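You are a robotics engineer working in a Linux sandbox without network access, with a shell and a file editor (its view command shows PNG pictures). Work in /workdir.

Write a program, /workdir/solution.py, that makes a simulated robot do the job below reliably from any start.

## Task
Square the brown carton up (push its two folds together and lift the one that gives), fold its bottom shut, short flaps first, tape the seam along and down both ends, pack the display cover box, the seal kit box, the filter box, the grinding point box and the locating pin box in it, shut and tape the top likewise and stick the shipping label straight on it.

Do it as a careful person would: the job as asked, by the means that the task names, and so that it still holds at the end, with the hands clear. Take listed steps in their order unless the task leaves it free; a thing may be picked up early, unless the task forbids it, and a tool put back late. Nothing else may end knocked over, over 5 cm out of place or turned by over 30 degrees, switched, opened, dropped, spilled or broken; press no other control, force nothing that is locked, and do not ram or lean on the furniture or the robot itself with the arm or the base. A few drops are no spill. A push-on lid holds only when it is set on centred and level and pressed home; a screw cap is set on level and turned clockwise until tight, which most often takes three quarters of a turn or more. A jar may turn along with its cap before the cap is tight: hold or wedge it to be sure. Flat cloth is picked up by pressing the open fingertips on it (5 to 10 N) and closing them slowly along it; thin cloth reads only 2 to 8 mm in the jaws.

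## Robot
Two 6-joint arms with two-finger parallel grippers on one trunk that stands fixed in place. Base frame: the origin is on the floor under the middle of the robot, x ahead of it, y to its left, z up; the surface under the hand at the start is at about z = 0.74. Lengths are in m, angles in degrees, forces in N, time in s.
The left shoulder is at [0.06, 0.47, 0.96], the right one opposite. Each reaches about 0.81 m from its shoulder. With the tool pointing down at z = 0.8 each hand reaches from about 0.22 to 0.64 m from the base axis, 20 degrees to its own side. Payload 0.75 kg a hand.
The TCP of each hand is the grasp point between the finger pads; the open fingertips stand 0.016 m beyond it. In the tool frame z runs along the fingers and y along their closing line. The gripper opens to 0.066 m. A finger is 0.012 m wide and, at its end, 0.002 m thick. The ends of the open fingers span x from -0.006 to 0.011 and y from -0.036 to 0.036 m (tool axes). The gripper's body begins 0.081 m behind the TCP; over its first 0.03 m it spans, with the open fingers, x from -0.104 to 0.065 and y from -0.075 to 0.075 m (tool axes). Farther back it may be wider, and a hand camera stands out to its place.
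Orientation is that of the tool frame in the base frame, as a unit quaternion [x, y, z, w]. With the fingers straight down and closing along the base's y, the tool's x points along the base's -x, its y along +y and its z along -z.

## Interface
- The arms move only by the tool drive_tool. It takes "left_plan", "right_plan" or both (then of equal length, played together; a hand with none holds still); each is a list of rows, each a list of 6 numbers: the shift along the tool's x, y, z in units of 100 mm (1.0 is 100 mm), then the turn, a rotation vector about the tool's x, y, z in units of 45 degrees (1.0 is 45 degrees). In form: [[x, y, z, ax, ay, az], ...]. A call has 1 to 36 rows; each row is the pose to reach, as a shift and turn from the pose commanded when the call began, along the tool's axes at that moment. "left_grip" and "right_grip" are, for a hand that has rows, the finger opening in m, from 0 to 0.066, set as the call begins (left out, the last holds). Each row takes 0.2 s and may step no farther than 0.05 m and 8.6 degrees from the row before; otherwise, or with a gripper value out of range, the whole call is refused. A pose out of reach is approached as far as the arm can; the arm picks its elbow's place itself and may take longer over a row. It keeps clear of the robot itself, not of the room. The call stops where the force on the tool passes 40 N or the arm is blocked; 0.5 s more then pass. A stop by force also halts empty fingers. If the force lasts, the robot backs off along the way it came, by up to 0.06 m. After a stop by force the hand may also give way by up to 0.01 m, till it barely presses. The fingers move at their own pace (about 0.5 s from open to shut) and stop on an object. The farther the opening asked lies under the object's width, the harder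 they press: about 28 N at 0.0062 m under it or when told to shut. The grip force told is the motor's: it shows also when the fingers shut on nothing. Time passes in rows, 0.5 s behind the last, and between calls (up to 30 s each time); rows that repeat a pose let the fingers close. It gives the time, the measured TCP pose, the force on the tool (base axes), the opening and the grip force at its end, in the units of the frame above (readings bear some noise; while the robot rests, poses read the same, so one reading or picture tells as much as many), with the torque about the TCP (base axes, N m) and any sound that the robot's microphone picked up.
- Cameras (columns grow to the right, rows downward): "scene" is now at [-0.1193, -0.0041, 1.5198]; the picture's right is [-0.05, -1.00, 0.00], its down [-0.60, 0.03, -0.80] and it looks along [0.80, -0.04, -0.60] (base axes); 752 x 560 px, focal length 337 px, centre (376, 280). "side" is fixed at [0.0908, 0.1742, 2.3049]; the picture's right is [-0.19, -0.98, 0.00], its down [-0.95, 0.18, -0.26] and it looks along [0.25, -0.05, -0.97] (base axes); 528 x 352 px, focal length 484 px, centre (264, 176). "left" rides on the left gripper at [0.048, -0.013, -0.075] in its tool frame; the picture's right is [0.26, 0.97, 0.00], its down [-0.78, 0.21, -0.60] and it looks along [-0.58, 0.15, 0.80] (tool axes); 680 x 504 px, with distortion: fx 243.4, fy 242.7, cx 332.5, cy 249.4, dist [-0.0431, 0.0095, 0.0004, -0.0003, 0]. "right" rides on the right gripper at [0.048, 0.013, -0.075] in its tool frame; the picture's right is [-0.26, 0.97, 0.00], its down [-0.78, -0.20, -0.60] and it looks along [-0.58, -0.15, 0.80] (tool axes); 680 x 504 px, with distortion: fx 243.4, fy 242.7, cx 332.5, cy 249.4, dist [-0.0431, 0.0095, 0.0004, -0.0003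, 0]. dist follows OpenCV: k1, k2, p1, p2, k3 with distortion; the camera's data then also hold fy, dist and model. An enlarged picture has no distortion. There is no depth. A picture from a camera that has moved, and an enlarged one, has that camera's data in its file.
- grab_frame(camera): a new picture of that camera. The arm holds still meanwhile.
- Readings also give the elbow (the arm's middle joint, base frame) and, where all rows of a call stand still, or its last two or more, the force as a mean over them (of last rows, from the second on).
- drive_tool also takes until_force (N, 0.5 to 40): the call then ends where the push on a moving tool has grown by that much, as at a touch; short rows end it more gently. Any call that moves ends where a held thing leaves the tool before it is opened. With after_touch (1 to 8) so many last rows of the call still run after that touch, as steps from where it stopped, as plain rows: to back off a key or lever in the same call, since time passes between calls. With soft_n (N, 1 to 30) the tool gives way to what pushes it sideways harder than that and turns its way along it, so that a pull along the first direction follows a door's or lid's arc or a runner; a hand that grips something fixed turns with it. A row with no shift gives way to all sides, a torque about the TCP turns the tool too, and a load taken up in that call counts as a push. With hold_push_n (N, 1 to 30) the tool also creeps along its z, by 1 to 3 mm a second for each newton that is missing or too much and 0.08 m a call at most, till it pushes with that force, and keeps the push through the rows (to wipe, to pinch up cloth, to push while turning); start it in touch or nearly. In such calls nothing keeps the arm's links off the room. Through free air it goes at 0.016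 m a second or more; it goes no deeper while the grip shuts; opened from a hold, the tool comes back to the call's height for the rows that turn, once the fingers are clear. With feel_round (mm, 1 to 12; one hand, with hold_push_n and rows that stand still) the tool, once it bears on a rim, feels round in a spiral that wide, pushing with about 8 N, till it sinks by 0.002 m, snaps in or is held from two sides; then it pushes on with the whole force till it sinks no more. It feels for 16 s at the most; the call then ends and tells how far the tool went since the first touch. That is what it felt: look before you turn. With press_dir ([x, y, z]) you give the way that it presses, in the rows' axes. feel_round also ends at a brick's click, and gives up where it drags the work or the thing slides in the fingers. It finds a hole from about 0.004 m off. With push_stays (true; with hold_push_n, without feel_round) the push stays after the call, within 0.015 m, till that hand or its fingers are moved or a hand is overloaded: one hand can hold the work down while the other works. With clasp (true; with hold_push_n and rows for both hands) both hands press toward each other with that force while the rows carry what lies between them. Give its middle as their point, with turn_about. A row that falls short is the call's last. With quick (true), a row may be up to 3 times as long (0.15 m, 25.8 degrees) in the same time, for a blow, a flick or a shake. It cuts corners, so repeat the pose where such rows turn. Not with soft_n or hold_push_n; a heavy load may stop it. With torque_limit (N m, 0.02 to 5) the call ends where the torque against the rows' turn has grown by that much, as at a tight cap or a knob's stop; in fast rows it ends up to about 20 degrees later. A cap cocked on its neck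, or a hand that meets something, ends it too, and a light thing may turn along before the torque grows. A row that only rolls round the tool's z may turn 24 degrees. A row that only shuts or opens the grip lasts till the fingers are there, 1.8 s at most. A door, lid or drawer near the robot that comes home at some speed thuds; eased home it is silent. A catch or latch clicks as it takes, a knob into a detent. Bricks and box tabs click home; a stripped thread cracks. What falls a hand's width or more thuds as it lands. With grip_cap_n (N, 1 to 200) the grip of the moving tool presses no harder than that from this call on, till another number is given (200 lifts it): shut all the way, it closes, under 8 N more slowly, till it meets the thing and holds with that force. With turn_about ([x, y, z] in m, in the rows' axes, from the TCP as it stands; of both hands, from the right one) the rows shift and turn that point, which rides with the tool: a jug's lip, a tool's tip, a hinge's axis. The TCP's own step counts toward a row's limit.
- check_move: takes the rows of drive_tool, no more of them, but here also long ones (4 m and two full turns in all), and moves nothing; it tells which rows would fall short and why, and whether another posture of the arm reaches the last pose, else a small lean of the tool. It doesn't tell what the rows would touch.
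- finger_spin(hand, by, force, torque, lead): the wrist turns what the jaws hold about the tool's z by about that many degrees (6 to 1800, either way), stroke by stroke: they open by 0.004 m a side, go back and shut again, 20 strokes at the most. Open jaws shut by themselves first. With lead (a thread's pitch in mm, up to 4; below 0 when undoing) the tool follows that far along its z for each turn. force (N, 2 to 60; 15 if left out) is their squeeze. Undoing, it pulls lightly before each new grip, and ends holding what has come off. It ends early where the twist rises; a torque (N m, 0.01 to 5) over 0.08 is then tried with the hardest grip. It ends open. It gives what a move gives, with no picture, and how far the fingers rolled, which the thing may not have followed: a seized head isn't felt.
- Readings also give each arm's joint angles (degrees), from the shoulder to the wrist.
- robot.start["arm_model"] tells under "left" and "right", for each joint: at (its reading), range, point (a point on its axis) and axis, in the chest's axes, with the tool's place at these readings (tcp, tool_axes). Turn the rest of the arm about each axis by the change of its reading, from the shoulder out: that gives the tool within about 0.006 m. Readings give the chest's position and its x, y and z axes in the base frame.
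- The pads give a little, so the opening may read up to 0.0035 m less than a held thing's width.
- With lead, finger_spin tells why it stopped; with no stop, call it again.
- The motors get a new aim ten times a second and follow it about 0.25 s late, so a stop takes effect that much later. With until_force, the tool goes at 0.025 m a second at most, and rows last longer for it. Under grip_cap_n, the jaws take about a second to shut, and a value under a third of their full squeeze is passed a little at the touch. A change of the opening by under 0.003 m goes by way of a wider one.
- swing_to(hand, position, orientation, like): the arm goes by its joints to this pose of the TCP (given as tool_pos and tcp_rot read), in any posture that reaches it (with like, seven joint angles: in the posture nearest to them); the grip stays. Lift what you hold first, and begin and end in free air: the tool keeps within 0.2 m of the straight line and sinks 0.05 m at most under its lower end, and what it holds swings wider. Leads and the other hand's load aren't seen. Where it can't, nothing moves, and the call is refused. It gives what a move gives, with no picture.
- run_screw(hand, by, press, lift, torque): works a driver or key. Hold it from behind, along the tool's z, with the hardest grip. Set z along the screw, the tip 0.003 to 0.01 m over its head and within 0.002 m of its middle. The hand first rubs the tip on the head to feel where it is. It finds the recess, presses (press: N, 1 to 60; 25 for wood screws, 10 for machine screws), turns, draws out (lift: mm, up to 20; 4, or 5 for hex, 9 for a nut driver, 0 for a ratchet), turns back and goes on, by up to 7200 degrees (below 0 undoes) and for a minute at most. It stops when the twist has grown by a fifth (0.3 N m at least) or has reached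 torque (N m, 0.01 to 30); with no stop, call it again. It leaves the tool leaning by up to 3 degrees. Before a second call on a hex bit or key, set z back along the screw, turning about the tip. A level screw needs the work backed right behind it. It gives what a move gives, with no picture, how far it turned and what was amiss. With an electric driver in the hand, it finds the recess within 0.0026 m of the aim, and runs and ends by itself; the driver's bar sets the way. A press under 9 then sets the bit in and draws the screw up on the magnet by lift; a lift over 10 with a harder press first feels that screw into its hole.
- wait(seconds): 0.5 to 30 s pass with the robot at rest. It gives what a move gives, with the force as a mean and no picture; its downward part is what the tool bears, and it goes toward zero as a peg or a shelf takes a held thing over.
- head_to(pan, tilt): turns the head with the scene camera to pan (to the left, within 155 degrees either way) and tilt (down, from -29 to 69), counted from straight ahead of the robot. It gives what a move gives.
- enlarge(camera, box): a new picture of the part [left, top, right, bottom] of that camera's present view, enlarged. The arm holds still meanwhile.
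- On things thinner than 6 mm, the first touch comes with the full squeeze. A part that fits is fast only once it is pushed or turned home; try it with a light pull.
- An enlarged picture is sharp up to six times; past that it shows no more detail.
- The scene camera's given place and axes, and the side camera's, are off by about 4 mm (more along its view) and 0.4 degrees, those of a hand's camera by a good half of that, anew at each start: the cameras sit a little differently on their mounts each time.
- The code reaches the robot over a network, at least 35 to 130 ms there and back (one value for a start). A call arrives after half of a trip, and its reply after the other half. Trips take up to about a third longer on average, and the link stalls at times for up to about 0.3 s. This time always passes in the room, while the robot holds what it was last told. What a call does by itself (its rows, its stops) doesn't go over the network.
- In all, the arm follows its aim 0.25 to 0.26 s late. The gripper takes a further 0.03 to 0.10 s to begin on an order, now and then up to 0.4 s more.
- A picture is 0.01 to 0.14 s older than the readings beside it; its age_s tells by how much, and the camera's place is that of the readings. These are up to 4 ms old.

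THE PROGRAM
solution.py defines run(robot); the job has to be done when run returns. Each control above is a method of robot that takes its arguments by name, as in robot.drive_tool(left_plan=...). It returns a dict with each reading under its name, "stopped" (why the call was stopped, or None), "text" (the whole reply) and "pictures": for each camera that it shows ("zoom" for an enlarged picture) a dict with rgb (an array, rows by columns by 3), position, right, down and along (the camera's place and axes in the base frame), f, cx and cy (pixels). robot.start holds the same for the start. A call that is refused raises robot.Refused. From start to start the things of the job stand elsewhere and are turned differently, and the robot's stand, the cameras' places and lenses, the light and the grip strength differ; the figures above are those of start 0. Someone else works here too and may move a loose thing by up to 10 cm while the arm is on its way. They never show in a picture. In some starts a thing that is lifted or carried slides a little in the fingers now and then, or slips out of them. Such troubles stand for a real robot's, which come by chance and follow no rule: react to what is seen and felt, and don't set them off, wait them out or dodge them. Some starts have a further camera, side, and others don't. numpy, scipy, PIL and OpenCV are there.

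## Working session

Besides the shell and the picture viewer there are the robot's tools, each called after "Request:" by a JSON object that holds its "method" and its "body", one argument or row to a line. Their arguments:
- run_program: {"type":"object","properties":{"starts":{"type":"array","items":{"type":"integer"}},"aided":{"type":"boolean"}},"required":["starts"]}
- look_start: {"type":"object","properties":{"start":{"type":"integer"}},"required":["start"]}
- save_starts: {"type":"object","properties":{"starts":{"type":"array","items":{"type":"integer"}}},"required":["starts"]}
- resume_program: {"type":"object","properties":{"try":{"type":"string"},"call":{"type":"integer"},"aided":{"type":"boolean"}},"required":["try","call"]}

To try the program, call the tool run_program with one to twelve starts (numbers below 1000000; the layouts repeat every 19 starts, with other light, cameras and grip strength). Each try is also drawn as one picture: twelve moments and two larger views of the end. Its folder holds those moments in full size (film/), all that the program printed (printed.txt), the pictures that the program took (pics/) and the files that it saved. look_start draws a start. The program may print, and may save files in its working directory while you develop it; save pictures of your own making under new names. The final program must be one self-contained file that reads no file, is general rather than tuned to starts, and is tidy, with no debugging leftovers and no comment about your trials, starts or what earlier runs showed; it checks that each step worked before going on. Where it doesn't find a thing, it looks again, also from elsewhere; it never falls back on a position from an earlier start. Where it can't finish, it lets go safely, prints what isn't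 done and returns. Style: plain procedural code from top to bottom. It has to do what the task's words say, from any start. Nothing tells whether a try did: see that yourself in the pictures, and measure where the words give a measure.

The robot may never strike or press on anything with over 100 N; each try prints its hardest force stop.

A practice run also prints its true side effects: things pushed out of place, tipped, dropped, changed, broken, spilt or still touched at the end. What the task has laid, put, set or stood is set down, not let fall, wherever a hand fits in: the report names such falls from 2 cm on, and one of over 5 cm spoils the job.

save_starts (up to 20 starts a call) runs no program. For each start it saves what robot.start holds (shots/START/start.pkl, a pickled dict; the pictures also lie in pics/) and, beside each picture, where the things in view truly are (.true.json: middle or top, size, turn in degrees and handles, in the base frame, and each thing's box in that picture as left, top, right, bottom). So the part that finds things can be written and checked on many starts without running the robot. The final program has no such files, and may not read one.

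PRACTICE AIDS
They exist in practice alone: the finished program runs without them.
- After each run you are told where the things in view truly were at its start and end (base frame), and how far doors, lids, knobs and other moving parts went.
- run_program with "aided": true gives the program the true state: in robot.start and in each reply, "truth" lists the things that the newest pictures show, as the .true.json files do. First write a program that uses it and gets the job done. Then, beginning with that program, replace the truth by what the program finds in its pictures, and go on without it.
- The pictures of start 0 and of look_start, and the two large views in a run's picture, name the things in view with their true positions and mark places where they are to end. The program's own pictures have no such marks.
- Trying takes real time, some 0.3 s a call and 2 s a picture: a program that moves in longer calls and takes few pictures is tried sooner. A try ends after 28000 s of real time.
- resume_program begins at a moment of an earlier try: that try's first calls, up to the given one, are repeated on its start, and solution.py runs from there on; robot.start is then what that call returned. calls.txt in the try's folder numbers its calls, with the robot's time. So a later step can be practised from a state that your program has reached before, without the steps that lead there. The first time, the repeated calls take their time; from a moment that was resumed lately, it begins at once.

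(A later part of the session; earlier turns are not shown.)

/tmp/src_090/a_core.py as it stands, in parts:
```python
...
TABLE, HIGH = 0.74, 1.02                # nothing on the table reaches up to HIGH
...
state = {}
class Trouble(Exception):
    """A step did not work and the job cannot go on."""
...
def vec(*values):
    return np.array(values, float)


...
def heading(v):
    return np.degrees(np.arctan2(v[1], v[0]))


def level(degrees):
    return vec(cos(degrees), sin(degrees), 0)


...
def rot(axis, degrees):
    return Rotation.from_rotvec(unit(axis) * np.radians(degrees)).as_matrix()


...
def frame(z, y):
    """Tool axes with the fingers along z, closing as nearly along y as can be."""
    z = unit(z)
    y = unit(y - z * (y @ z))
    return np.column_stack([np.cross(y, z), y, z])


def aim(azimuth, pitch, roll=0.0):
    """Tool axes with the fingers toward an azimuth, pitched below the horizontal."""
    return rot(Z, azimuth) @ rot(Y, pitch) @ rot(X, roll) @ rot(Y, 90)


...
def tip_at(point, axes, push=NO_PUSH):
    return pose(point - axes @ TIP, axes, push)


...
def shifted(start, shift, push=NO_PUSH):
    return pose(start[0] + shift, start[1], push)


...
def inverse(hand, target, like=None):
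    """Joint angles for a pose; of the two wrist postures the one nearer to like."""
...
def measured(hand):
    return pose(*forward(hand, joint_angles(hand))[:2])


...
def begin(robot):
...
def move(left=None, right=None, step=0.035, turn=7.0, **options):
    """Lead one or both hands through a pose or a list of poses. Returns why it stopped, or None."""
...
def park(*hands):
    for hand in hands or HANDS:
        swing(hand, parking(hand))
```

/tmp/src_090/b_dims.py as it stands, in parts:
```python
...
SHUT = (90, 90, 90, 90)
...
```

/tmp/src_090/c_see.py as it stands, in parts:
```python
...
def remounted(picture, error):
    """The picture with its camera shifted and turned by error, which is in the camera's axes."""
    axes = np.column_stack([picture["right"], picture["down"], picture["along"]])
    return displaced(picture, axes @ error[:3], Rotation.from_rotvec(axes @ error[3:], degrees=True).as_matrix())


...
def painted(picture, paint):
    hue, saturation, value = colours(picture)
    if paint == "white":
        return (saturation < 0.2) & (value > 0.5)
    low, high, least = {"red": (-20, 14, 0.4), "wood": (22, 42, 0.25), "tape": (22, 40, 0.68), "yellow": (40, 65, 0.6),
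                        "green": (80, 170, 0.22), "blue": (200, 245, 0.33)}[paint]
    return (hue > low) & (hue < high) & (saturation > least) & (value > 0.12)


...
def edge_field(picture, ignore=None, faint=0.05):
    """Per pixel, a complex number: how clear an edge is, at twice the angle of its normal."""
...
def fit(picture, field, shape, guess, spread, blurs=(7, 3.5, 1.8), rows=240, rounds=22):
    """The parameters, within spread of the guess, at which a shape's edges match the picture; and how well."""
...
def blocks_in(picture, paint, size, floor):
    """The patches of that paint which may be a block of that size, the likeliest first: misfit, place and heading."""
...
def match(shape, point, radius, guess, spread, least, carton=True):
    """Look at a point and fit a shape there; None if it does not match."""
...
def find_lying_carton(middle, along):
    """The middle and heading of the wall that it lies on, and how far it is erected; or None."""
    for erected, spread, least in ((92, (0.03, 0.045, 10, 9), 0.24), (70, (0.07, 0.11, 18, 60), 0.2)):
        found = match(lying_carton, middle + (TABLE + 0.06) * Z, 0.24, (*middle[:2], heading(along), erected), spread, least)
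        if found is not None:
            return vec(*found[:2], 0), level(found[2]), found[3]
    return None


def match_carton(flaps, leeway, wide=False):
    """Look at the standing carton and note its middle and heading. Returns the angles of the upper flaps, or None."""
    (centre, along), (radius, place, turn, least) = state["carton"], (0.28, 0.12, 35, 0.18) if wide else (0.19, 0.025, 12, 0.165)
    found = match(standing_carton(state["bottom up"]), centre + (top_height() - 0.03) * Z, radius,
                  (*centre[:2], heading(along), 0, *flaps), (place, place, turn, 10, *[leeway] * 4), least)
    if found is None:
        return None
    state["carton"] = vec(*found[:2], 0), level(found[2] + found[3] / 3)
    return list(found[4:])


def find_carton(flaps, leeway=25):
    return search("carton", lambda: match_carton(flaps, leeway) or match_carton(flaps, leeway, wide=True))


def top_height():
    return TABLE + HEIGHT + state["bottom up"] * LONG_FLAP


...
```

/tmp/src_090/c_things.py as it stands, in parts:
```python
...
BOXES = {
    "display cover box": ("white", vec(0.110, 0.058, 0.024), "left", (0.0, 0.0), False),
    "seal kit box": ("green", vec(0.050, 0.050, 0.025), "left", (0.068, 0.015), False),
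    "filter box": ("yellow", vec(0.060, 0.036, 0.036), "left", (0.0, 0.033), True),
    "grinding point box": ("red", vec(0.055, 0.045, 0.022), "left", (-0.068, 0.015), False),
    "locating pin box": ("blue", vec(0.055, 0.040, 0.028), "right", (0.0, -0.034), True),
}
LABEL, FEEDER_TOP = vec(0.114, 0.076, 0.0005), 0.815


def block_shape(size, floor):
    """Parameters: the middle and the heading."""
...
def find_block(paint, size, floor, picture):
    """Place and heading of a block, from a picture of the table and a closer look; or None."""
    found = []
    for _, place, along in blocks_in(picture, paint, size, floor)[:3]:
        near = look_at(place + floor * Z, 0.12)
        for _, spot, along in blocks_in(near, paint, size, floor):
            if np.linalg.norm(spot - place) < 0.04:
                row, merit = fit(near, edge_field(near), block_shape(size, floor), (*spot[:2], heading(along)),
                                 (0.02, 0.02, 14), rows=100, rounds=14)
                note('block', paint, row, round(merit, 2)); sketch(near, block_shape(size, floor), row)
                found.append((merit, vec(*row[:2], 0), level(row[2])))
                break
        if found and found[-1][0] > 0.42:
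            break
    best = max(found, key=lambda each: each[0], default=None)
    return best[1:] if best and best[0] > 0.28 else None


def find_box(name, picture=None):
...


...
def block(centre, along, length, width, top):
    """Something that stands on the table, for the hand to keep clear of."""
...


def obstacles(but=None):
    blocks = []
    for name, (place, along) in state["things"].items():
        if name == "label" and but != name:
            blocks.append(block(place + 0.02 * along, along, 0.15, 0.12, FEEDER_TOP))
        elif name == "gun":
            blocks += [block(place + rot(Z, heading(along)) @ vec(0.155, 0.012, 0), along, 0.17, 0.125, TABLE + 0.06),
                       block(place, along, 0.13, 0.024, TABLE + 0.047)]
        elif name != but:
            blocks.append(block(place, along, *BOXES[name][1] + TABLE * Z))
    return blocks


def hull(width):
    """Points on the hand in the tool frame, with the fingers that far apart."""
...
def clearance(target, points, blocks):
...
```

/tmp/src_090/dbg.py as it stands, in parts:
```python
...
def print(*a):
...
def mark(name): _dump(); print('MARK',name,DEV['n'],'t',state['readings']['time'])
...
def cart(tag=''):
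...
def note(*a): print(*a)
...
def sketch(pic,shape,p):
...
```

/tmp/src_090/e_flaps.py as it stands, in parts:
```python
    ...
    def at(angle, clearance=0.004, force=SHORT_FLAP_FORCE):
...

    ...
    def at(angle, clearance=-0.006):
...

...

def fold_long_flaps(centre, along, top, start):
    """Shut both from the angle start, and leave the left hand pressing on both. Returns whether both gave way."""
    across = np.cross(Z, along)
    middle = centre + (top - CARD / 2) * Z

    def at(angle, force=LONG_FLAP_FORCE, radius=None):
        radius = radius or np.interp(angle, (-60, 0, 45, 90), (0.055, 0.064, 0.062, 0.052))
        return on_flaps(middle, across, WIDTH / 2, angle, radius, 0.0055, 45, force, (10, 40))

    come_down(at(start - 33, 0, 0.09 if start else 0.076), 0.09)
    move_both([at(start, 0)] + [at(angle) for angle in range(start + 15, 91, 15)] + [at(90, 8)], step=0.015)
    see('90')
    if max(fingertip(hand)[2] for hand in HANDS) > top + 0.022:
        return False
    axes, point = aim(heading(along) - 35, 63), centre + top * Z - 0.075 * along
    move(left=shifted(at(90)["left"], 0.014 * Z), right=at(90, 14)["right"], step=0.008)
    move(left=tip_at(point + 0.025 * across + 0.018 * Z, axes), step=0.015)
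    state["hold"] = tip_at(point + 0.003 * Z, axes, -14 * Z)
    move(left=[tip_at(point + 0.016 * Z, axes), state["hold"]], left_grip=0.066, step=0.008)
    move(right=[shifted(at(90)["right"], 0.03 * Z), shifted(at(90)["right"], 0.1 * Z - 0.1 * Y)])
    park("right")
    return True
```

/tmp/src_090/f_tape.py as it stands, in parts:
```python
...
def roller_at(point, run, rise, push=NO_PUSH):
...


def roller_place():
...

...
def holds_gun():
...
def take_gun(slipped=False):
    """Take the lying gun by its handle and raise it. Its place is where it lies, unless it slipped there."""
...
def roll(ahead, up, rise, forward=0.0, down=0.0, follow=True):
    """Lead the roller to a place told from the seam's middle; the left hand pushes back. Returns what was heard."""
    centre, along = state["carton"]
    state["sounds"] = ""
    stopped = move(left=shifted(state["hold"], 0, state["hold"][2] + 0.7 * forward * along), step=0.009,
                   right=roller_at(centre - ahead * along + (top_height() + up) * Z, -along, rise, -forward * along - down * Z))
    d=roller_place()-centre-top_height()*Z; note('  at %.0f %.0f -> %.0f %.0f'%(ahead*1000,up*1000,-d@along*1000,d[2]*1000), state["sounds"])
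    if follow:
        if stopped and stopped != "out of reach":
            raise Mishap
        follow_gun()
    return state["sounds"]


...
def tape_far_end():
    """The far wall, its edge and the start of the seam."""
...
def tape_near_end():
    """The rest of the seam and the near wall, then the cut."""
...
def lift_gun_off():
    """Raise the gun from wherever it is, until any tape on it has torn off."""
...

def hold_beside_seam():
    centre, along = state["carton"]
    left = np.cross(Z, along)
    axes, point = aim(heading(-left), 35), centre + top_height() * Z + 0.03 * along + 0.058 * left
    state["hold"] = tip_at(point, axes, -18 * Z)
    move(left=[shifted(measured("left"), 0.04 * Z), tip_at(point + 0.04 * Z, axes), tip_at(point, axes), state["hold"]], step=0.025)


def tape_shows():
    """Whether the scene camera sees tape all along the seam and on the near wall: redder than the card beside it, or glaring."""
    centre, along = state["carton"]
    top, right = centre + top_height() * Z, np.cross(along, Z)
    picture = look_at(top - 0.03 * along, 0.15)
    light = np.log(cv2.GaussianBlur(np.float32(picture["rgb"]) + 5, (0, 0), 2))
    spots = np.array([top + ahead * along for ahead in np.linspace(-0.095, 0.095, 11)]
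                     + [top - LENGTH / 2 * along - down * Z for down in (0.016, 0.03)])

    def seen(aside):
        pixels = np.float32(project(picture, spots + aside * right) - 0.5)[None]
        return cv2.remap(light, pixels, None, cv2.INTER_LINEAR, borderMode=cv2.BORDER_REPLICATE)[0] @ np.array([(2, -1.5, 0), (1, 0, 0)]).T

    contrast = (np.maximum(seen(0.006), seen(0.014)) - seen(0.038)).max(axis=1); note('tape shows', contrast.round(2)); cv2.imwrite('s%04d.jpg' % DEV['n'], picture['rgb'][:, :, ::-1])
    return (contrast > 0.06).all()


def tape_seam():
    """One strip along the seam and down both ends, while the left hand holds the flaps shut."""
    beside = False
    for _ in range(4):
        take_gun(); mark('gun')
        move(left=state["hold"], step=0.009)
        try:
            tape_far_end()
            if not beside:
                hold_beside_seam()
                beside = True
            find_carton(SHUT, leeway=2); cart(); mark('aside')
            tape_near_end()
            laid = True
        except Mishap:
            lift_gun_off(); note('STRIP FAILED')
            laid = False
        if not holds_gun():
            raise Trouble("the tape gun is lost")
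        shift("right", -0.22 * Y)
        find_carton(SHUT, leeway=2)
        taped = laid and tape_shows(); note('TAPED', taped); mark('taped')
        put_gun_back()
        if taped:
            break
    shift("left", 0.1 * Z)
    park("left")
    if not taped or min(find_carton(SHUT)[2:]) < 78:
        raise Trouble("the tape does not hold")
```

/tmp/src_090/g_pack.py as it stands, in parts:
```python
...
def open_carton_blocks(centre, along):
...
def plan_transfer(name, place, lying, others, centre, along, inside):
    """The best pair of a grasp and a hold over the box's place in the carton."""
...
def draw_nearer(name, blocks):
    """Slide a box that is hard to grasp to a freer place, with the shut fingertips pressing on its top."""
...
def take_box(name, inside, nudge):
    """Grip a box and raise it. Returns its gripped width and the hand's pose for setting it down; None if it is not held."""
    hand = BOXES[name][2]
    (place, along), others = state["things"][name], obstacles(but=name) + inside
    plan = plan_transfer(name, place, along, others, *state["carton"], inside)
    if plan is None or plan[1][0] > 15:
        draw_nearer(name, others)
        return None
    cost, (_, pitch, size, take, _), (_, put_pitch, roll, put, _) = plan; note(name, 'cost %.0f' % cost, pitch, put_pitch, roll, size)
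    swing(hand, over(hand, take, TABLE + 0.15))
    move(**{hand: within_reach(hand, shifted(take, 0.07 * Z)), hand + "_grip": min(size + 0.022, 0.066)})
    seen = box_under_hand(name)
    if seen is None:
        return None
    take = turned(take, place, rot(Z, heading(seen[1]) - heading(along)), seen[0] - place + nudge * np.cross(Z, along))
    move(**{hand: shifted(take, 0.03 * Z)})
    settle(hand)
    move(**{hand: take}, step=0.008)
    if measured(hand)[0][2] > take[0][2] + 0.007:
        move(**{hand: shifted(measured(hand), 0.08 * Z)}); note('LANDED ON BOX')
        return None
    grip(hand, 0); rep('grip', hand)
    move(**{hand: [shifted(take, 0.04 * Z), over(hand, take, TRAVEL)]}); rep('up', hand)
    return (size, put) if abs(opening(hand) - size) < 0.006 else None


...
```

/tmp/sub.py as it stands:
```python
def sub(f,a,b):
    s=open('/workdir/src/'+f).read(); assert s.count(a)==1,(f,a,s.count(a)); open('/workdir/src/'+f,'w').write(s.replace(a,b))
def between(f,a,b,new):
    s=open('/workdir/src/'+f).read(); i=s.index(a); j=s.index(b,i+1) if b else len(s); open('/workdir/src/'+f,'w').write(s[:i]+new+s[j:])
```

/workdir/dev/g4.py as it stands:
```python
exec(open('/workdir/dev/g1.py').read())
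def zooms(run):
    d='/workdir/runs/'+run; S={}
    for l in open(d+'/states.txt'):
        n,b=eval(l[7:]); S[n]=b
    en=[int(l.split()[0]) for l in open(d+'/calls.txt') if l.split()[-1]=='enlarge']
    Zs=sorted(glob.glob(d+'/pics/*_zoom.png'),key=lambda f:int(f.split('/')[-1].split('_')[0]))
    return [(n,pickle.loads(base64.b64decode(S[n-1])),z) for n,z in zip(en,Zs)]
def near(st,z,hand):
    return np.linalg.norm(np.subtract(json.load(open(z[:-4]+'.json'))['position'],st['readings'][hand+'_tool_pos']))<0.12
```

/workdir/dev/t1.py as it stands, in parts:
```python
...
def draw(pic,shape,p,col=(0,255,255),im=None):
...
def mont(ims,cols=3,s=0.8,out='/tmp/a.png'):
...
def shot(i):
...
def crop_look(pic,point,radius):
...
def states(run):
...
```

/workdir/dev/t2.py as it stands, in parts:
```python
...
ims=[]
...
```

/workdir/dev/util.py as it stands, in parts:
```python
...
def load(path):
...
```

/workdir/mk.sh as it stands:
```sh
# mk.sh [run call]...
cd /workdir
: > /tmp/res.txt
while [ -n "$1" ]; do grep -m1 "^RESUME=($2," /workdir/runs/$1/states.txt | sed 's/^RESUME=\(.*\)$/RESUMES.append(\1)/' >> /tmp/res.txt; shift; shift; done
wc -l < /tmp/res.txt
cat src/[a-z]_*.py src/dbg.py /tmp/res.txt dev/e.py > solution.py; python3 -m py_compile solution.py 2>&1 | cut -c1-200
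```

```bash
cd /workdir; cat > /tmp/ed.py <<'E'
exec(open('/tmp/sub.py').read())
sub('f_tape.py','return (contrast > 0.06).all()','return (contrast[:-2] > 0.06).mean() > 0.4 and (contrast[-2:] > 0.1).all()')
sub('f_tape.py','np.array([(2, -1.5, 0), (1, 0, 0)]).T','np.array([(2, -1.5, 0), (1, 0, 0), (0, 0, 0.7)]).T')
# the roller keeps its track while pressed down
sub('f_tape.py','''    """Lead the roller to a place told from the seam's middle; the left hand pushes back. Returns what was heard."""
    centre, along = state["carton"]
''','''    """Lead the roller to a place told from the seam's middle; the left hand pushes back. Returns what was heard.

    Pressed down, the roller is left in its track: pulling it sideways would only turn the gun in the jaws."""
    centre, along = state["carton"]
    left = np.cross(Z, along)
    track = np.clip((roller_place() - centre) @ left, -0.012, 0.012) * (down > 5)
''')
sub('f_tape.py','roller_at(centre - ahead * along + (top_height() + up) * Z, -along, rise, -forward * along - down * Z))',
  'roller_at(centre - ahead * along + track * left + (top_height() + up) * Z, -along, rise, -forward * along - down * Z))')
between('f_tape.py','def hold_beside_seam():','def tape_shows','''def change_hold(hold):
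    state["hold"] = hold
    move(left=[shifted(measured("left"), 0.04 * Z), shifted(hold, 0.04 * Z), shifted(hold, 0), hold], step=0.025)


def beside_seam(centre, along):
    left = np.cross(Z, along)
    return tip_at(centre + top_height() * Z + 0.03 * along + 0.058 * left, aim(heading(-left), 35), -18 * Z)


''')
between('f_tape.py','    beside = False\n','        if not holds_gun():\n            raise Trouble("the tape gun is lost")','''    beside = laid_before = False
    for _ in range(4):
        if beside:
            change_hold(astride_seam(*state["carton"]))
        take_gun(); mark('gun')
        move(left=state["hold"], step=0.009)
        beside = False
        try:
            tape_far_end()
            change_hold(beside_seam(*state["carton"]))
            beside = True
            find_carton(SHUT, leeway=2); cart(); mark('aside')
            tape_near_end()
            laid = True
        except Mishap:
            lift_gun_off(); note('STRIP FAILED')
            laid = False
''')
sub('f_tape.py',"taped = laid and tape_shows(); note","taped, laid_before = laid and (laid_before or tape_shows()), laid or laid_before; note")
sub('e_flaps.py','''def fold_long_flaps(''','''def astride_seam(centre, along):
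    """The left hand's open fingertips pressing on both long flaps at their near end."""
    return tip_at(centre + (top_height() + 0.003) * Z - 0.075 * along, aim(heading(along) - 35, 63), -14 * Z)


def fold_long_flaps(''')
between('e_flaps.py','    axes, point = aim(heading(along) - 35, 63), centre','    move(right=[shifted(at(90)','''    hold = state["hold"] = astride_seam(centre, along)
    move(left=shifted(at(90)["left"], 0.014 * Z), right=at(90, 14)["right"], step=0.008)
    move(left=shifted(hold, 0.025 * across + 0.015 * Z), step=0.015)
    move(left=[shifted(hold, 0.013 * Z), hold], left_grip=0.066, step=0.008)
''')
between('c_see.py','''    for erected, spread, least in ((92''','def match_carton','''    for erected, spread, least in ((92, (0.03, 0.045, 10, 9), 0.19), (70, (0.07, 0.11, 18, 60), 0.17)):
        found = match(lying_carton, middle + (TABLE + 0.06) * Z, 0.24, (*middle[:2], heading(along), erected), spread, least)
        if found is not None and abs(found[3] - erected) < 0.9 * spread[3]:
            return vec(*found[:2], 0), level(found[2]), found[3]
    return None


''')
sub('c_things.py','''                row, merit = fit(near, edge_field(near), block_shape(size, floor), (*spot[:2], heading(along)),
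                                 (0.02, 0.02, 14), rows=100, rounds=14)
                note('block', paint, row, round(merit, 2)); sketch(near, block_shape(size, floor), row)
                found.append((merit, vec(*row[:2], 0), level(row[2])))
                break
''','''                field = edge_field(near)
                for turn in (0, 25, -25, 90):
                    row, merit = fit(near, field, block_shape(size, floor), (*spot[:2], heading(along) + turn), (0.02, 0.02, 14), rows=100, rounds=14)
                    note('block', paint, row, round(merit, 2)); sketch(near, block_shape(size, floor), row)
                    found.append((merit, vec(*row[:2], 0), level(row[2])))
                    if merit > 0.42:
                        return found[-1][1:]
                break
''')
sub('c_things.py','''        if found and found[-1][0] > 0.42:
            break
''','')
sub('c_things.py','best[0] > 0.28','best[0] > 0.33')
sub('c_things.py','''def obstacles(but=None):
    blocks = []
''','''def obstacles(but=None):
    blocks = [block(0 * X, X, 2 * BODY_FRONT, 1.4, BODY_TOP)]
''')
sub('c_things.py','''LABEL, FEEDER_TOP = vec(0.114, 0.076, 0.0005), 0.815
''','''LABEL, FEEDER_TOP = vec(0.114, 0.076, 0.0005), 0.815
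BODY_FRONT, BODY_TOP = 0.172, 0.9       # of the robot's stand
''')
sub('g_pack.py','''    move(**{hand: take}, step=0.008)
    if measured(hand)[0][2] > take[0][2] + 0.007:
        move(**{hand: shifted(measured(hand), 0.08 * Z)}); note('LANDED ON BOX')
        return None
''','''    barred = move(**{hand: take}, step=0.008) == "out of reach"
    if measured(hand)[0][2] > take[0][2] + 0.007:
        move(**{hand: shifted(measured(hand), 0.08 * Z)}); note('LANDED ON BOX')
        if barred:
            draw_nearer(name, others)
        return None
''')
E
python3 /tmp/ed.py; ./mk.sh; cat dev/reg.py | head -50; awk '/MARK grinding point box/{p=1} /MARK packing/{p=0} p' runs/090_start65/log.txt | cut -c1-170 | tail -12; grep -h "^match" runs/0[6-8]*/log.txt | awk '{gsub(/[][]/," ")} NF==6 {print $5,$6}' | sort -n | awk '$1<85||$1>97' | tr '\n' ';'
```

```text
0
exec(open('/workdir/dev/t1.py').read())
import multiprocessing as mp; cv2.setNumThreads(1)
def job(a):
    global look_at
    if isinstance(a,int): p,T=shot(a); state['table']=np.array([[0.1,-0.75],[0.6,-0.75],[0.6,0.75],[0.1,0.75]])
    else:
        d='/workdir/runs/'+a; l=open(d+'/states.txt').read().split('\n')[-2]; state.update(pickle.loads(base64.b64decode(eval(l[7:])[1])))
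        fs=sorted(glob.glob(d+'/pics/*_scene.png')); p=remounted(load(fs[3 if len(fs)>3 else -1]),state['camera error']); _,T=shot(int(a.split('start')[1])%19)
    look_at=lambda c,r: crop_look(p,c,r); o=[]
    for n in BOXES:
        if n not in T: continue
        c=blocks_in(p,*BOXES[n][:2],TABLE); e=[np.hypot(*(x[1][:2]-T[n]['centre'][:2])) for x in c]
        o.append('%s:%s'%(BOXES[n][0],[(k,int(1000*c[k][0]),int(1000*e[k])) for k in range(len(c)) if e[k]<0.035] or 'NONE'))
    return str(a)+' '+' '.join(o).replace(', ',',')
with mp.Pool(2) as P:
    for l in P.imap(job,['082_start10','082_start7','082_start9','082_start11']+['080_start%d'%s for s in (19,20,22,23,24,25,27,31)]+list(range(19))): print(l,flush=True)
locating pin box cost 1 0 0 0 0.04
under hand [-0.0028 -0.0003 -0.5866] 0.6
  SHORT 450 ["right hand out of reach, approached as far as the arm can: row 1 (row 1: the arm would meet the robot's body; short by 0.006 m and 0.0 degrees)"]
LANDED ON BOX
block blue [ 0.2237 -0.5514 26.7987] 0.45
locating pin box cost 1 0 0 0 0.04
under hand [-0.0029 -0.0002 -0.8618] 0.57
grip r tip [ 0.224 -0.557  0.754] err [ 1. -1. -1.] rot [-0.3 -0.1  0. ] F [ 0. -1.  6.] w 0.0393 q [-27.   6. 155.  -1.  19. -52.]
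up r tip [ 0.224 -0.556  0.942] err [ 1.  0. -1.] rot [0. 0. 0.] F [ 1.  1. -6.] w 0.0393 q [-26. -30. 138.   0.  72. -52.]
put r tip [ 0.371 -0.023  0.786] err [-0. -1.  1.] rot [ 0.2 -0.1  0. ] F [0. 2. 1.] w 0.0393 q [55. 50. 61.  0. 69. -9.]
      
MARK locating pin box 469 t 598.1
68.4728 0.277;83. 0.269;83.0008 0.261;83.7484 0.241;84.7804 0.248;100.9999 0.27;
```

```bash
cd /workdir; cat > dev/e.py <<'E'
def run(robot):
    begin(robot); park('right'); out=[]
    for y in (-0.6,-0.5,-0.4,-0.3):
      for yaw in (-150,-120,-90,-60,-30,0,30,60,90,120,150):
        for pitch in (0,):
            axes=rot(Z,yaw)@frame(-Z,Y)@rot(Y,pitch)
            P,R,_=state['right']['command']
            xs=np.arange(0.34,0.17,-0.01)
            rows=[np.r_[R.T@(tip_at(vec(x,y,0.755),axes)[0]-P)/0.1,Rotation.from_matrix(R.T@axes).as_rotvec(degrees=True)/45].tolist() for x in xs]
            t=robot.check_move(right_plan=rows)['text']
            import re
            m=re.findall(r'row (\d+)',t)
            b=[block(0*X,X,2*BODY_FRONT,1.4,BODY_TOP)]
            k=int(m[0])-1 if m else len(xs)-1
            T=tip_at(vec(xs[k],y,0.755),axes)
            print(y,yaw,'x %.2f room %.3f'%(xs[k],clearance(T,hull(0.06),b)),inverse('right',T).round(),t[:130].replace('\n',' '))
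E
./mk.sh
```

```text
0
```

Request:
{"method": "run_program", "body": {
  "starts": [8],
  "aided": true
}}

```text
start 8: the program ran to its end; ended at 5 s after 45 calls; force stops 0; side effects: none; picture: runs/091_start8/film.png
truly, at the start (base frame, m): brown carton middle [0.326, 0.074, 0.742], turned -93.0 degrees; display cover box middle [0.287, 0.354, 0.752], turned 143.0 degrees; brown carton inside top [0.281, 0.077, 0.818], turned -93.0 degrees; seal kit box middle [0.412, 0.31, 0.752], turned 110.0 degrees; filter box middle [0.281, 0.502, 0.758], turned 167.0 degrees; grinding point box middle [0.397, 0.41, 0.751], turned 158.0 degrees; locating pin box middle [0.263, -0.501, 0.754], turned 116.0 degrees; shipping label middle [0.521, 0.345, 0.815], turned -65.0 degrees; brown carton back wall middle [0.317, -0.075, 0.751], turned to 178.0 degrees (shut 90.0, open 0.0); brown carton back bottom flap middle [0.228, -0.07, 0.751], turned to 0.0 degrees (shut 90.0, open 0.0); brown carton front bottom flap middle [0.237, 0.08, 0.742], turned to 0.0 degrees (shut 90.0, open 0.0); brown carton left wall middle [0.328, 0.109, 0.748], turned to 2.0 degrees (shut 90.0, open 0.0); brown carton left bottom flap middle [0.243, 0.115, 0.748], turned to 0.0 degrees (shut 90.0, open 0.0); brown carton back top flap middle [0.405, -0.081, 0.751], turned to 0.0 degrees (shut 90.0, open 0.0); brown carton front top flap middle [0.414, 0.069, 0.742], turned to 0.0 degrees (shut 90.0, open 0.0); brown carton left top flap middle [0.413, 0.104, 0.748], turned to 0.0 degrees (shut 90.0, open 0.0)
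truly, at the end (base frame, m): brown carton middle [0.326, 0.074, 0.742], turned -93.0 degrees; display cover box middle [0.287, 0.354, 0.752], turned 143.0 degrees; brown carton inside top [0.281, 0.077, 0.818], turned -93.0 degrees; seal kit box middle [0.412, 0.31, 0.752], turned 110.0 degrees; filter box middle [0.281, 0.502, 0.758], turned 167.0 degrees; grinding point box middle [0.397, 0.41, 0.751], turned 158.0 degrees; locating pin box middle [0.263, -0.501, 0.754], turned 116.0 degrees; shipping label middle [0.521, 0.345, 0.815], turned -65.0 degrees; label feeder middle [0.544, 0.357, 0.777], turned -65.0 degrees; red tape gun middle [0.449, -0.344, 0.769], turned 1.0 degrees; brown carton left wall middle [0.328, 0.109, 0.748], turned to 2.0 degrees (shut 90.0, open 0.0); brown carton left bottom flap middle [0.243, 0.115, 0.748], turned to 0.0 degrees (shut 90.0, open 0.0); brown carton left top flap middle [0.413, 0.104, 0.748], turned to 0.0 degrees (shut 90.0, open 0.0)
truly, parts that move: brown carton back wall turns from 90 (shut) to 0 (open) degrees: 178 at the start, 178 to 178 on the way, 178 at the end; brown carton back bottom flap turns from 90 (shut) to 0 (open) degrees: 0 at the start, 0 to 0 on the way, 0 at the end; brown carton front bottom flap turns from 90 (shut) to 0 (open) degrees: 0 at the start, 0 to 0 on the way, 0 at the end; brown carton left wall turns from 90 (shut) to 0 (open) degrees: 2 at the start, 2 to 2 on the way, 2 at the end; brown carton left bottom flap turns from 90 (shut) to 0 (open) degrees: 0 at the start, 0 to 0 on the way, 0 at the end; brown carton back top flap turns from 90 (shut) to 0 (open) degrees: 0 at the start, 0 to 0 on the way, 0 at the end; brown carton front top flap turns from 90 (shut) to 0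 (open) degrees: 0 at the start, 0 to 0 on the way, 0 at the end; brown carton left top flap turns from 90 (shut) to 0 (open) degrees: 0 at the start, 0 to 0 on the way, 0 at the end
```

```bash
cd /workdir; cut -c1-190 runs/091_start8/log.txt | sed 's/right hand//; s/the arm would//' 
```

```text
-0.6 -150 x 0.23 room -0.032 [-39.   8. 150.   0.  22. 111.]  would fall short: row 12, 13, 14, 15, 16, 17 (row 12:  meet the robot's body; short by 0.005 m and 0.0 de
-0.6 -120 x 0.24 room -0.013 [-37.   9. 148.   0.  23.  83.]  would fall short: row 11, 12, 13, 14, 15, 16, 17 (row 11:  meet the robot's body; short by 0.004 m and 0.
-0.6 -90 x 0.23 room -0.017 [-38.   8. 149.   0.  22.  52.]  would fall short: row 12, 13, 14, 15, 16, 17 (row 12:  meet the robot's body; short by 0.007 m and 0.0 deg
-0.6 -60 x 0.22 room -0.028 [-40.   8. 150.   0.  22.  20.]  would fall short: row 13, 14, 15, 16, 17 (row 13:  meet the robot's body; short by 0.006 m and 0.0 degrees
-0.6 -30 x 0.18 room -0.055 [-47.   5. 156.  -0.  19. -17.] every row is in reach
-0.6 0 x 0.19 room -0.042 [-44.   5. 155.  -0.  20. -44.]  would fall short: row 16, 17 (row 16:  meet the robot's body; short by 0.011 m and 0.0 degrees; no clear p
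-0.6 30 x 0.22 room -0.016 [-38.   7. 151.  -0.  22. -68.]  would fall short: row 13, 14, 15, 16, 17 (row 13:  meet the robot's body; short by 0.008 m and 0.0 degrees
-0.6 60 x 0.23 room -0.018 [-36.   8. 150.  -0.  22. -96.]  would fall short: row 12, 13, 14, 15, 16, 17 (row 12:  meet the robot's body; short by 0.011 m and 0.0 deg
-0.6 90 x 0.23 room -0.017 [ -36.    8.  150.   -0.   22. -126.]  would fall short: row 12, 13, 14, 15, 16, 17 (row 12:  meet the robot's body; short by 0.009 m and 0.
-0.6 120 x 0.24 room -0.013 [ -35.    8.  149.   -0.   22. -155.]  would fall short: row 11, 12, 13, 14, 15, 16, 17 (row 11:  meet the robot's body; short by 0.003 m a
-0.6 150 x 0.29 room 0.012 [ -29.   13.  141.   -0.   27. -179.]  would fall short: row 6, 7, 8, 9, 10, 11, 12, 13, 14, 15, 16, 17 (row 6: joint 6 at its end (1 is at the shoulder)
-0.5 -150 x 0.25 room -0.028 [-10.   5. 155.   0.  20. 140.]  would fall short: row 10, 11, 12, 13, 14, 15, 16, 17 (row 10:  meet the robot's body; short by 0.011 m an
-0.5 -120 x 0.24 room -0.013 [-11.   5. 156.   0.  19. 109.]  would fall short: row 11, 12, 13, 14, 15, 16, 17 (row 11:  meet the robot's body; short by 0.009 m and 0.
-0.5 -90 x 0.24 room -0.007 [-11.   5. 156.   0.  19.  79.]  would fall short: row 11, 12, 13, 14, 15, 16, 17 (row 11:  meet the robot's body; short by 0.007 m and 0.0
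-0.5 -60 x 0.23 room -0.018 [-11.   4. 157.   0.  19.  49.]  would fall short: row 12, 13, 14, 15, 16, 17 (row 12:  meet the robot's body; short by 0.011 m and 0.0 deg
-0.5 -30 x 0.22 room -0.016 [-11.   3. 159.   0.  18.  19.]  would fall short: row 13, 14, 15, 16, 17 (row 13:  meet the robot's body; short by 0.008 m and 0.0 degrees
-0.5 0 x 0.22 room -0.012 [-10.   3. 159.  -0.  18. -10.]  would fall short: row 13, 14, 15, 16, 17 (row 13:  meet the robot's body; short by 0.012 m and 0.0 degrees
-0.5 30 x 0.22 room -0.016 [-10.   3. 159.  -0.  18. -40.]  would fall short: row 13, 14, 15, 16, 17 (row 13:  meet the robot's body; short by 0.01 m and 0.0 degrees;
-0.5 60 x 0.23 room -0.018 [ -8.   4. 158.  -0.  18. -68.]  would fall short: row 12, 13, 14, 15, 16, 17 (row 12:  meet the robot's body; short by 0.011 m and 0.0 deg
-0.5 90 x 0.24 room -0.007 [ -8.   5. 156.  -0.  19. -98.]  would fall short: row 11, 12, 13, 14, 15, 16, 17 (row 11:  meet the robot's body; short by 0.007 m and 0.0
-0.5 120 x 0.24 room -0.013 [  -8.    4.  157.   -0.   19. -128.]  would fall short: row 11, 12, 13, 14, 15, 16, 17 (row 11:  meet the robot's body; short by 0.007 m a
-0.5 150 x 0.26 room -0.018 [  -8.    6.  153.   -0.   21. -158.]  would fall short: row 9, 10, 11, 12, 13, 14, 15, 16, 17 (row 9:  meet the robot's body; short by 0.0
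-0.4 -150 x 0.27 room -0.008 [ 18.   8. 149.   0.  22. 168.]  would fall short: row 8, 9, 10, 11, 12, 13, 14, 15, 16, 17 (row 8:  meet the robot's body; short by 0.004
-0.4 -120 x 0.24 room -0.013 [ 20.   5. 155.   0.  20. 140.]  would fall short: row 11, 12, 13, 14, 15, 16, 17 (row 11:  meet the robot's body; short by 0.004 m and 0.
-0.4 -90 x 0.23 room -0.017 [ 21.   5. 156.   0.  19. 111.]  would fall short: row 12, 13, 14, 15, 16, 17 (row 12:  meet the robot's body; short by 0.011 m and 0.0 deg
-0.4 -60 x 0.23 room -0.018 [ 21.   5. 156.   0.  19.  81.]  would fall short: row 12, 13, 14, 15, 16, 17 (row 12:  meet the robot's body; short by 0.011 m and 0.0 deg
-0.4 -30 x 0.22 room -0.016 [ 22.   4. 157.   0.  19.  52.]  would fall short: row 13, 14, 15, 16, 17 (row 13:  meet the robot's body; short by 0.007 m and 0.0 degrees
-0.4 0 x 0.20 room -0.032 [ 26.   2. 160.   0.  17.  26.]  would fall short: row 15, 16, 17 (row 15:  meet the robot's body; short by 0.004 m and 0.0 degrees; no cle
-0.4 30 x 0.22 room -0.016 [ 24.   4. 157.  -0.  19.  -6.]  would fall short: row 13, 14, 15, 16, 17 (row 13:  meet the robot's body; short by 0.007 m and 0.0 degrees
-0.4 60 x 0.23 room -0.018 [ 23.   5. 155.  -0.  20. -37.]  would fall short: row 12, 13, 14, 15, 16, 17 (row 12:  meet the robot's body; short by 0.011 m and 0.0 deg
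-0.4 90 x 0.23 room -0.017 [ 24.   5. 155.  -0.  19. -66.]  would fall short: row 12, 13, 14, 15, 16, 17 (row 12:  meet the robot's body; short by 0.009 m and 0.0 deg
-0.4 120 x 0.24 room -0.013 [ 23.   6. 154.  -0.  20. -97.]  would fall short: row 11, 12, 13, 14, 15, 16, 17 (row 11:  meet the robot's body; short by 0.004 m and 0.0
-0.4 150 x 0.23 room -0.032 [  24.    5.  156.   -0.   19. -126.]  would fall short: row 12, 13, 14, 15, 16, 17 (row 12:  meet the robot's body; short by 0.005 m and 0
-0.3 -150 x 0.34 room 0.035 [  31.   20.  127.   -0.   33. -179.]  would fall short: row 1, 2, 3, 4, 5, 6, 7, 8, 9, 10, 11, 12, 13, 14, 15, 16, 17 (row 1: joint 6 at its end (1 is 
-0.3 -120 x 0.24 room -0.013 [ 43.  11. 144.   0.  25. 163.]  would fall short: row 11, 12, 13, 14, 15, 16, 17 (row 11:  meet the robot's body; short by 0.004 m and 0.
-0.3 -90 x 0.23 room -0.017 [ 44.  11. 145.   0.  24. 134.]  would fall short: row 12, 13, 14, 15, 16, 17 (row 12:  meet the robot's body; short by 0.007 m and 0.0 deg
-0.3 -60 x 0.23 room -0.018 [ 44.  11. 145.   0.  25. 104.]  would fall short: row 12, 13, 14, 15, 16, 17 (row 12:  meet the robot's body; short by 0.01 m and 0.0 degr
-0.3 -30 x 0.22 room -0.016 [ 46.  10. 146.   0.  24.  76.]  would fall short: row 13, 14, 15, 16, 17 (row 13:  meet the robot's body; short by 0.008 m and 0.0 degrees
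-0.3 0 x 0.19 room -0.042 [ 52.   8. 149.   0.  22.  52.]  would fall short: row 16, 17 (row 16:  meet the robot's body; short by 0.012 m and 0.0 degrees; no clear p
-0.3 30 x 0.22 room -0.016 [ 46.  11. 145.   0.  24.  16.]  would fall short: row 13, 14, 15, 16, 17 (row 13:  meet the robot's body; short by 0.008 m and 0.0 degrees
-0.3 60 x 0.23 room -0.018 [ 45.  11. 143.  -0.  25. -15.]  would fall short: row 12, 13, 14, 15, 16, 17 (row 12:  meet the robot's body; short by 0.01 m and 0.0 degr
-0.3 90 x 0.23 room -0.017 [ 46.  11. 144.  -0.  25. -44.]  would fall short: row 12, 13, 14, 15, 16, 17 (row 12:  meet the robot's body; short by 0.009 m and 0.0 deg
-0.3 120 x 0.24 room -0.013 [ 44.  12. 143.  -0.  26. -76.]  would fall short: row 11, 12, 13, 14, 15, 16, 17 (row 11:  meet the robot's body; short by 0.004 m and 0.0
-0.3 150 x 0.23 room -0.032 [  46.   11.  145.   -0.   25. -104.]  would fall short: row 12, 13, 14, 15, 16, 17 (row 12:  meet the robot's body; short by 0.005 m and 0
```

```bash
cd /workdir; sed -i 's/^BODY_FRONT, BODY_TOP = 0.172, 0.9 /BODY_FRONT, BODY_TOP = 0.165, 0.9 /' src/c_things.py; : > dev/e.py; ./mk.sh; cat > /tmp/t.py <<'E'
exec(open('/workdir/dev/t1.py').read())
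import base64
def st(run,k):
    for l in open(f'/workdir/runs/{run}/states.txt'):
        n,b=eval(l[7:])
        if n==k: return pickle.loads(base64.b64decode(b))
state.update(st('090_start66',62))
fs=sorted(glob.glob('/workdir/runs/090_start66/pics/*_scene.png')); p=remounted(load(fs[2 if len(fs)>2 else -1]),state['camera error'])
look_at=lambda c,r: crop_look(p,c,r); note=print
for n in BOXES: print(n,find_box(n,p))
state.update(st('090_start65',310)); centre,along=state['carton']; inside=open_carton_blocks(centre,along)
for n,pl in (('filter box',(vec(.2746,.503,0),level(167))),('locating pin box',(vec(.2237,-.5514,0),level(27))),('locating pin box',(vec(.261,-.5,0),level(26)))):
    state['things'][n]=pl; c,t,u=plan_transfer(n,*pl,obstacles(but=n)+inside,centre,along,inside); print(n,c,t[:3],t[4],u[:3],u[4])
E
python3 /tmp/t.py
```

```text
0
block white [ 0.2718  0.5039 39.8045] 0.35
block white [ 0.2679  0.5105 50.2885] 0.13
block white [ 0.2716  0.5057 28.2881] 0.11
block white [  0.2536   0.5178 124.1715] 0.09
block white [  0.5547   0.3897 172.7998] 0.15
block white [  0.5377   0.3841 180.8078] 0.25
block white [  0.5372   0.4145 140.5249] 0.08
block white [  0.5741   0.404  262.3704] 0.08
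display cover box (array([0.2718, 0.5039, 0.    ]), array([0.7682, 0.6402, 0.    ]))
block green [  0.4818   0.4777 113.1617] 0.41
block green [  0.4803   0.4793 122.6081] 0.26
block green [  0.4819   0.4721 100.608 ] 0.28
block green [  0.4818   0.4777 203.1617] 0.41
seal kit box (array([0.4818, 0.4777, 0.    ]), array([-0.3933,  0.9194,  0.    ]))
block yellow [ 0.3678  0.2842 84.5025] 0.11
block yellow [  0.3757   0.2925 109.5025] 0.28
block yellow [ 0.3615  0.3    32.5801] 0.15
block yellow [  0.3632   0.2916 146.5214] 0.14
filter box None
block red [ 0.4633 -0.2804 16.3886] 0.15
block red [ 0.4633 -0.2756 44.6544] 0.13
block red [ 0.463  -0.2804 15.3718] 0.14
block red [  0.4619  -0.2769 102.3718] 0.14
block red [ 0.3824  0.469  75.3751] 0.42
block red [ 0.3826  0.4699 82.9924] 0.29
block red [ 0.3849  0.4638 60.9923] 0.2
block red [  0.3832   0.4697 153.116 ] 0.24
grinding point box (array([0.3824, 0.469 , 0.    ]), array([0.2525, 0.9676, 0.    ]))
block blue [  0.3473  -0.4648 119.4777] 0.45
locating pin box (array([ 0.3473, -0.4648,  0.    ]), array([-0.4921,  0.8705,  0.    ]))
filter box 0.8406962522923423 (np.float64(0.0), 0, np.float64(0.036)) -21.263638091926857 (0, 0, 0) -63.298450706543974
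locating pin box 7.577958481536784 (np.float64(2.25), 15, np.float64(0.04)) -25.037348213512495 (0, 5, 0) -8.639424136673286
locating pin box 0.49172528818348454 (np.float64(0.0), 0, np.float64(0.04)) -33.70664520947858 (0, 0, 0) -9.120380800304353
```

```bash
cd /workdir; cat > /tmp/t.py <<'E'
exec(open('/workdir/dev/t1.py').read())
import base64
def st(run,k):
    for l in open(f'/workdir/runs/{run}/states.txt'):
        n,b=eval(l[7:])
        if n==k: return pickle.loads(base64.b64decode(b))
def zoom(run,n):
    d='/workdir/runs/'+run
    en=[int(l.split()[0]) for l in open(d+'/calls.txt') if l.split()[-1]=='enlarge']
    Zs=dict(zip(en,sorted(glob.glob(d+'/pics/*_zoom.png'),key=lambda f:int(f.split('/')[-1].split('_')[0]))))
    return load(Zs[n])
E
cp /tmp/t.py dev/t2.py; cat >> /tmp/t.py <<'E'
state.update(st('090_start66',62)); near=remounted(zoom('090_start66',63),state['camera error'])
size=BOXES['filter box'][1]; r=blocks_in(near,'yellow',size,TABLE); print(r, heading(r[0][2]))
_,spot,along=r[0]; field=edge_field(near); ims=[]
for turn in (0,25,-25,90):
    row,merit=fit(near,field,block_shape(size,TABLE),(*spot[:2],heading(along)+turn),(0.02,0.02,14),rows=100,rounds=14); print(row,merit); ims.append(draw(near,block_shape(size,TABLE),row)[100:400,200:550])
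m=painted(near,'yellow'); ims.append(np.dstack([m*255]*3).astype(np.uint8)[100:400,200:550])
mont(ims,3,1)
E
python3 /tmp/t.py
```

```text
[(np.float64(0.009467543332452517), array([0.3657, 0.2876, 0.    ]), array([-0.0097,  1.    ,  0.    ]))] 90.55296067180679
[  0.3777   0.2918 104.553 ] 0.22239470598234015
[  0.3771   0.2957 118.4678] 0.6318216479496237
[ 0.3588  0.2805 79.553 ] 0.11393352500466405
[  0.3522   0.2862 166.7556] 0.09860745116989068
```

View /tmp/a.png

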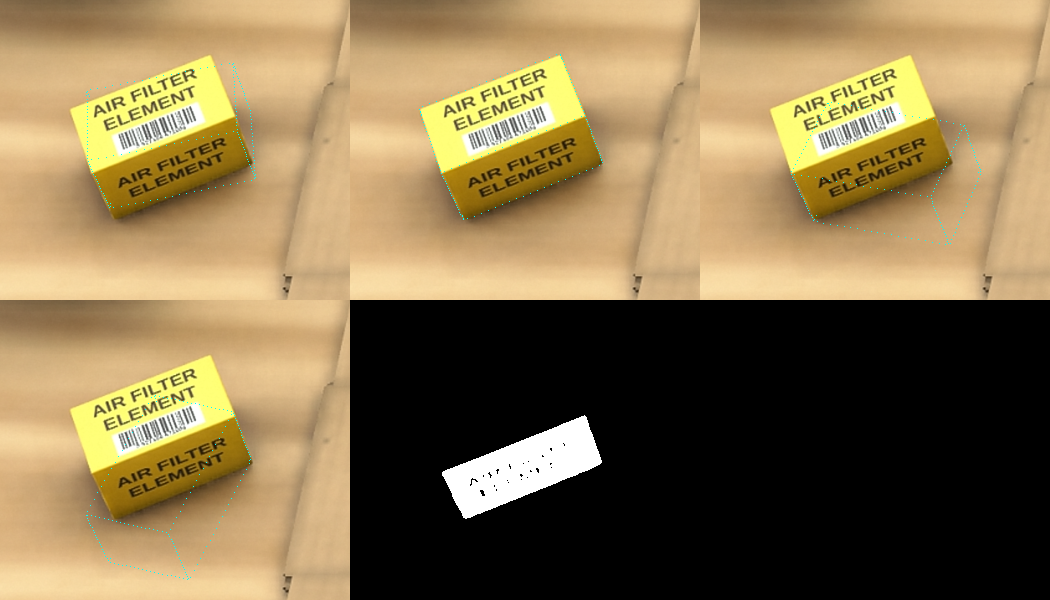

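```bash
cd /workdir; cat > /tmp/ed.py <<'E'
exec(open('/tmp/sub.py').read())
sub('c_see.py','''    low, high, least = {"red": (-20, 14, 0.4), "wood": (22, 42, 0.25), "tape": (22, 40, 0.68), "yellow": (40, 65, 0.6),
                        "green": (80, 170, 0.22), "blue": (200, 245, 0.33)}[paint]
''','''    low, high, least = {"red": (-20, 14, 0.4), "wood": (22, 42, 0.25), "yellow": (40, 68, np.where(hue > 53, 0.4, 0.6)),
                        "green": (80, 170, 0.22), "blue": (200, 245, 0.33)}[paint]
''')
E
python3 /tmp/ed.py; grep -n '"tape"' src/*.py; python3 /tmp/t.py | head -3; ./mk.sh; cat dev/t2.py > /tmp/t3.py; cat >> /tmp/t3.py <<'E'
import multiprocessing as mp; cv2.setNumThreads(1)
def job(d):
    run=d.split('/')[-1]; s=st(run,62); state.update(s)
    fs=sorted(glob.glob(d+'/pics/*_scene.png')); p=remounted(load(fs[2]),state['camera error']); _,T=shot(int(run.split('start')[1])%19); o=[]
    for n in BOXES:
        if n not in T: continue
        c=blocks_in(p,*BOXES[n][:2],TABLE); e=[np.hypot(*(x[1][:2]-T[n]['centre'][:2])) for x in c]
        o.append('%s:%s'%(BOXES[n][0],[(k,int(1000*c[k][0]),int(1000*e[k])) for k in range(len(c)) if e[k]<0.035] or 'NONE'))
    return run+' '+' '.join(o).replace(', ',',')+' table %s'%np.sort(s['table'][:,0]).round(2)
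with mp.Pool(2) as P:
    for l in P.imap(job,sorted(glob.glob('/workdir/runs/089_*')+glob.glob('/workdir/runs/090_*'))): print(l,flush=True)
E
timeout 200 python3 /tmp/t3.py
```

```text
[(np.float64(0.0009131520798023622), array([0.3772, 0.2957, 0.    ]), array([-0.4765,  0.8792,  0.    ]))] 118.45752274256768
[  0.3771   0.2957 118.4643] 0.633942748238932
[  0.377    0.2989 129.4576] 0.28643710799719413
0
089_start41 white:[(0,3,13)] green:[(0,2,8)] yellow:[(0,2,12)] red:[(1,5,5)] blue:[(0,5,3)] table [0.23 0.23 0.6  0.6 ]
089_start43 white:[(1,5,21)] green:[(0,2,9)] yellow:[(0,3,11)] red:[(1,2,9)] blue:[(0,6,2)] table [0.22 0.23 0.6  0.6 ]
089_start44 white:[(0,2,6)] green:[(0,2,5)] yellow:[(0,2,8)] red:[(1,3,4)] blue:[(0,6,4)] table [0.26 0.26 0.6  0.6 ]
089_start47 white:[(0,5,10)] green:[(0,2,0)] yellow:[(0,1,1)] red:[(1,2,0)] blue:[(0,4,2)] table [0.18 0.19 0.6  0.6 ]
089_start48 white:[(0,3,8)] green:[(0,2,4)] yellow:[(0,2,4)] red:[(0,2,4)] blue:[(0,4,5)] table [0.22 0.22 0.6  0.6 ]
089_start50 white:[(0,2,10)] green:[(0,4,10)] yellow:[(0,4,6)] red:[(1,5,8)] blue:[(1,9,9)] table [0.23 0.23 0.6  0.6 ]
089_start51 white:[(0,2,7)] green:[(0,2,6)] yellow:[(0,3,1)] red:[(1,3,5)] blue:[(0,4,6)] table [0.23 0.23 0.6  0.6 ]
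089_start52 white:[(0,2,15)] green:[(0,1,12)] yellow:[(0,2,12)] red:[(1,2,9)] blue:[(0,4,9)] table [0.25 0.26 0.6  0.61]
089_start53 white:[(0,1,14)] green:[(0,2,13)] yellow:[(0,3,12)] red:[(0,1,15)] blue:[(0,2,8)] table [0.27 0.27 0.6  0.6 ]
089_start54 white:[(0,3,8)] green:[(0,6,5)] yellow:[(0,3,9)] red:[(1,4,8)] blue:[(0,4,5)] table [0.21 0.21 0.6  0.6 ]
089_start55 white:[(0,4,6)] green:[(0,3,8)] yellow:[(0,5,3)] red:[(1,2,7)] blue:[(0,5,2)] table [0.28 0.29 0.6  0.6 ]
089_start56 white:[(0,3,11)] green:[(0,2,7)] yellow:[(0,7,9)] red:[(1,4,4)] blue:[(0,4,5)] table [0.23 0.23 0.6  0.6 ]
090_start57 white:[(0,4,13)] green:[(0,3,5)] yellow:[(0,3,4)] red:[(1,5,1)] blue:[(0,5,9)] table [0.26 0.26 0.6  0.6 ]
090_start58 white:[(0,5,14)] green:[(0,5,7)] yellow:[(0,4,6)] red:[(1,3,3)] blue:[(0,5,6)] table [0.22 0.22 0.6  0.6 ]
090_start59 white:[(0,4,11)] green:[(0,1,9)] yellow:[(0,2,8)] red:[(0,2,5)] blue:[(0,2,8)] table [0.27 0.27 0.6  0.6 ]
090_start60 white:[(0,2,9)] green:[(0,2,7)] yellow:[(0,2,8)] red:[(1,5,8)] blue:[(0,5,4)] table [0.31 0.31 0.6  0.6 ]
090_start61 white:[(0,2,6)] green:[(0,3,3)] yellow:[(0,3,3)] red:[(1,4,1)] blue:[(1,7,11)] table [0.27 0.27 0.6  0.6 ]
090_start62 white:[(0,3,8)] green:[(0,2,7)] yellow:[(0,1,8)] red:[(1,2,7)] blue:[(0,4,2)] table [0.26 0.26 0.6  0.6 ]
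090_start63 white:[(0,1,4)] green:[(0,2,4)] yellow:[(0,1,8)] red:[(0,1,4)] blue:[(0,5,4)] table [0.26 0.26 0.6  0.6 ]
090_start64 white:[(1,5,11)] green:[(0,3,8)] yellow:[(0,2,9)] red:[(1,3,8)] blue:[(0,6,1)] table [0.22 0.22 0.6  0.6 ]
090_start65 white:[(0,1,4)] green:[(0,2,4)] yellow:[(0,3,5)] red:[(1,2,5)] blue:[(0,3,0)] table [0.21 0.21 0.6  0.6 ]
090_start66 white:[(0,3,4)] green:[(0,3,1)] yellow:[(0,5,3)] red:[(1,4,1)] blue:[(0,6,4)] table [0.18 0.2  0.6  0.62]
090_start69 white:[(0,4,11)] green:[(0,3,11)] yellow:[(0,6,6)] red:[(1,5,8)] blue:[(0,6,10)] table [0.23 0.23 0.6  0.6 ]
090_start74 white:[(1,5,7)] green:[(0,3,11)] yellow:[(0,2,10)] red:[(1,3,9)] blue:[(0,5,5)] table [0.29 0.29 0.6  0.6 ]
```

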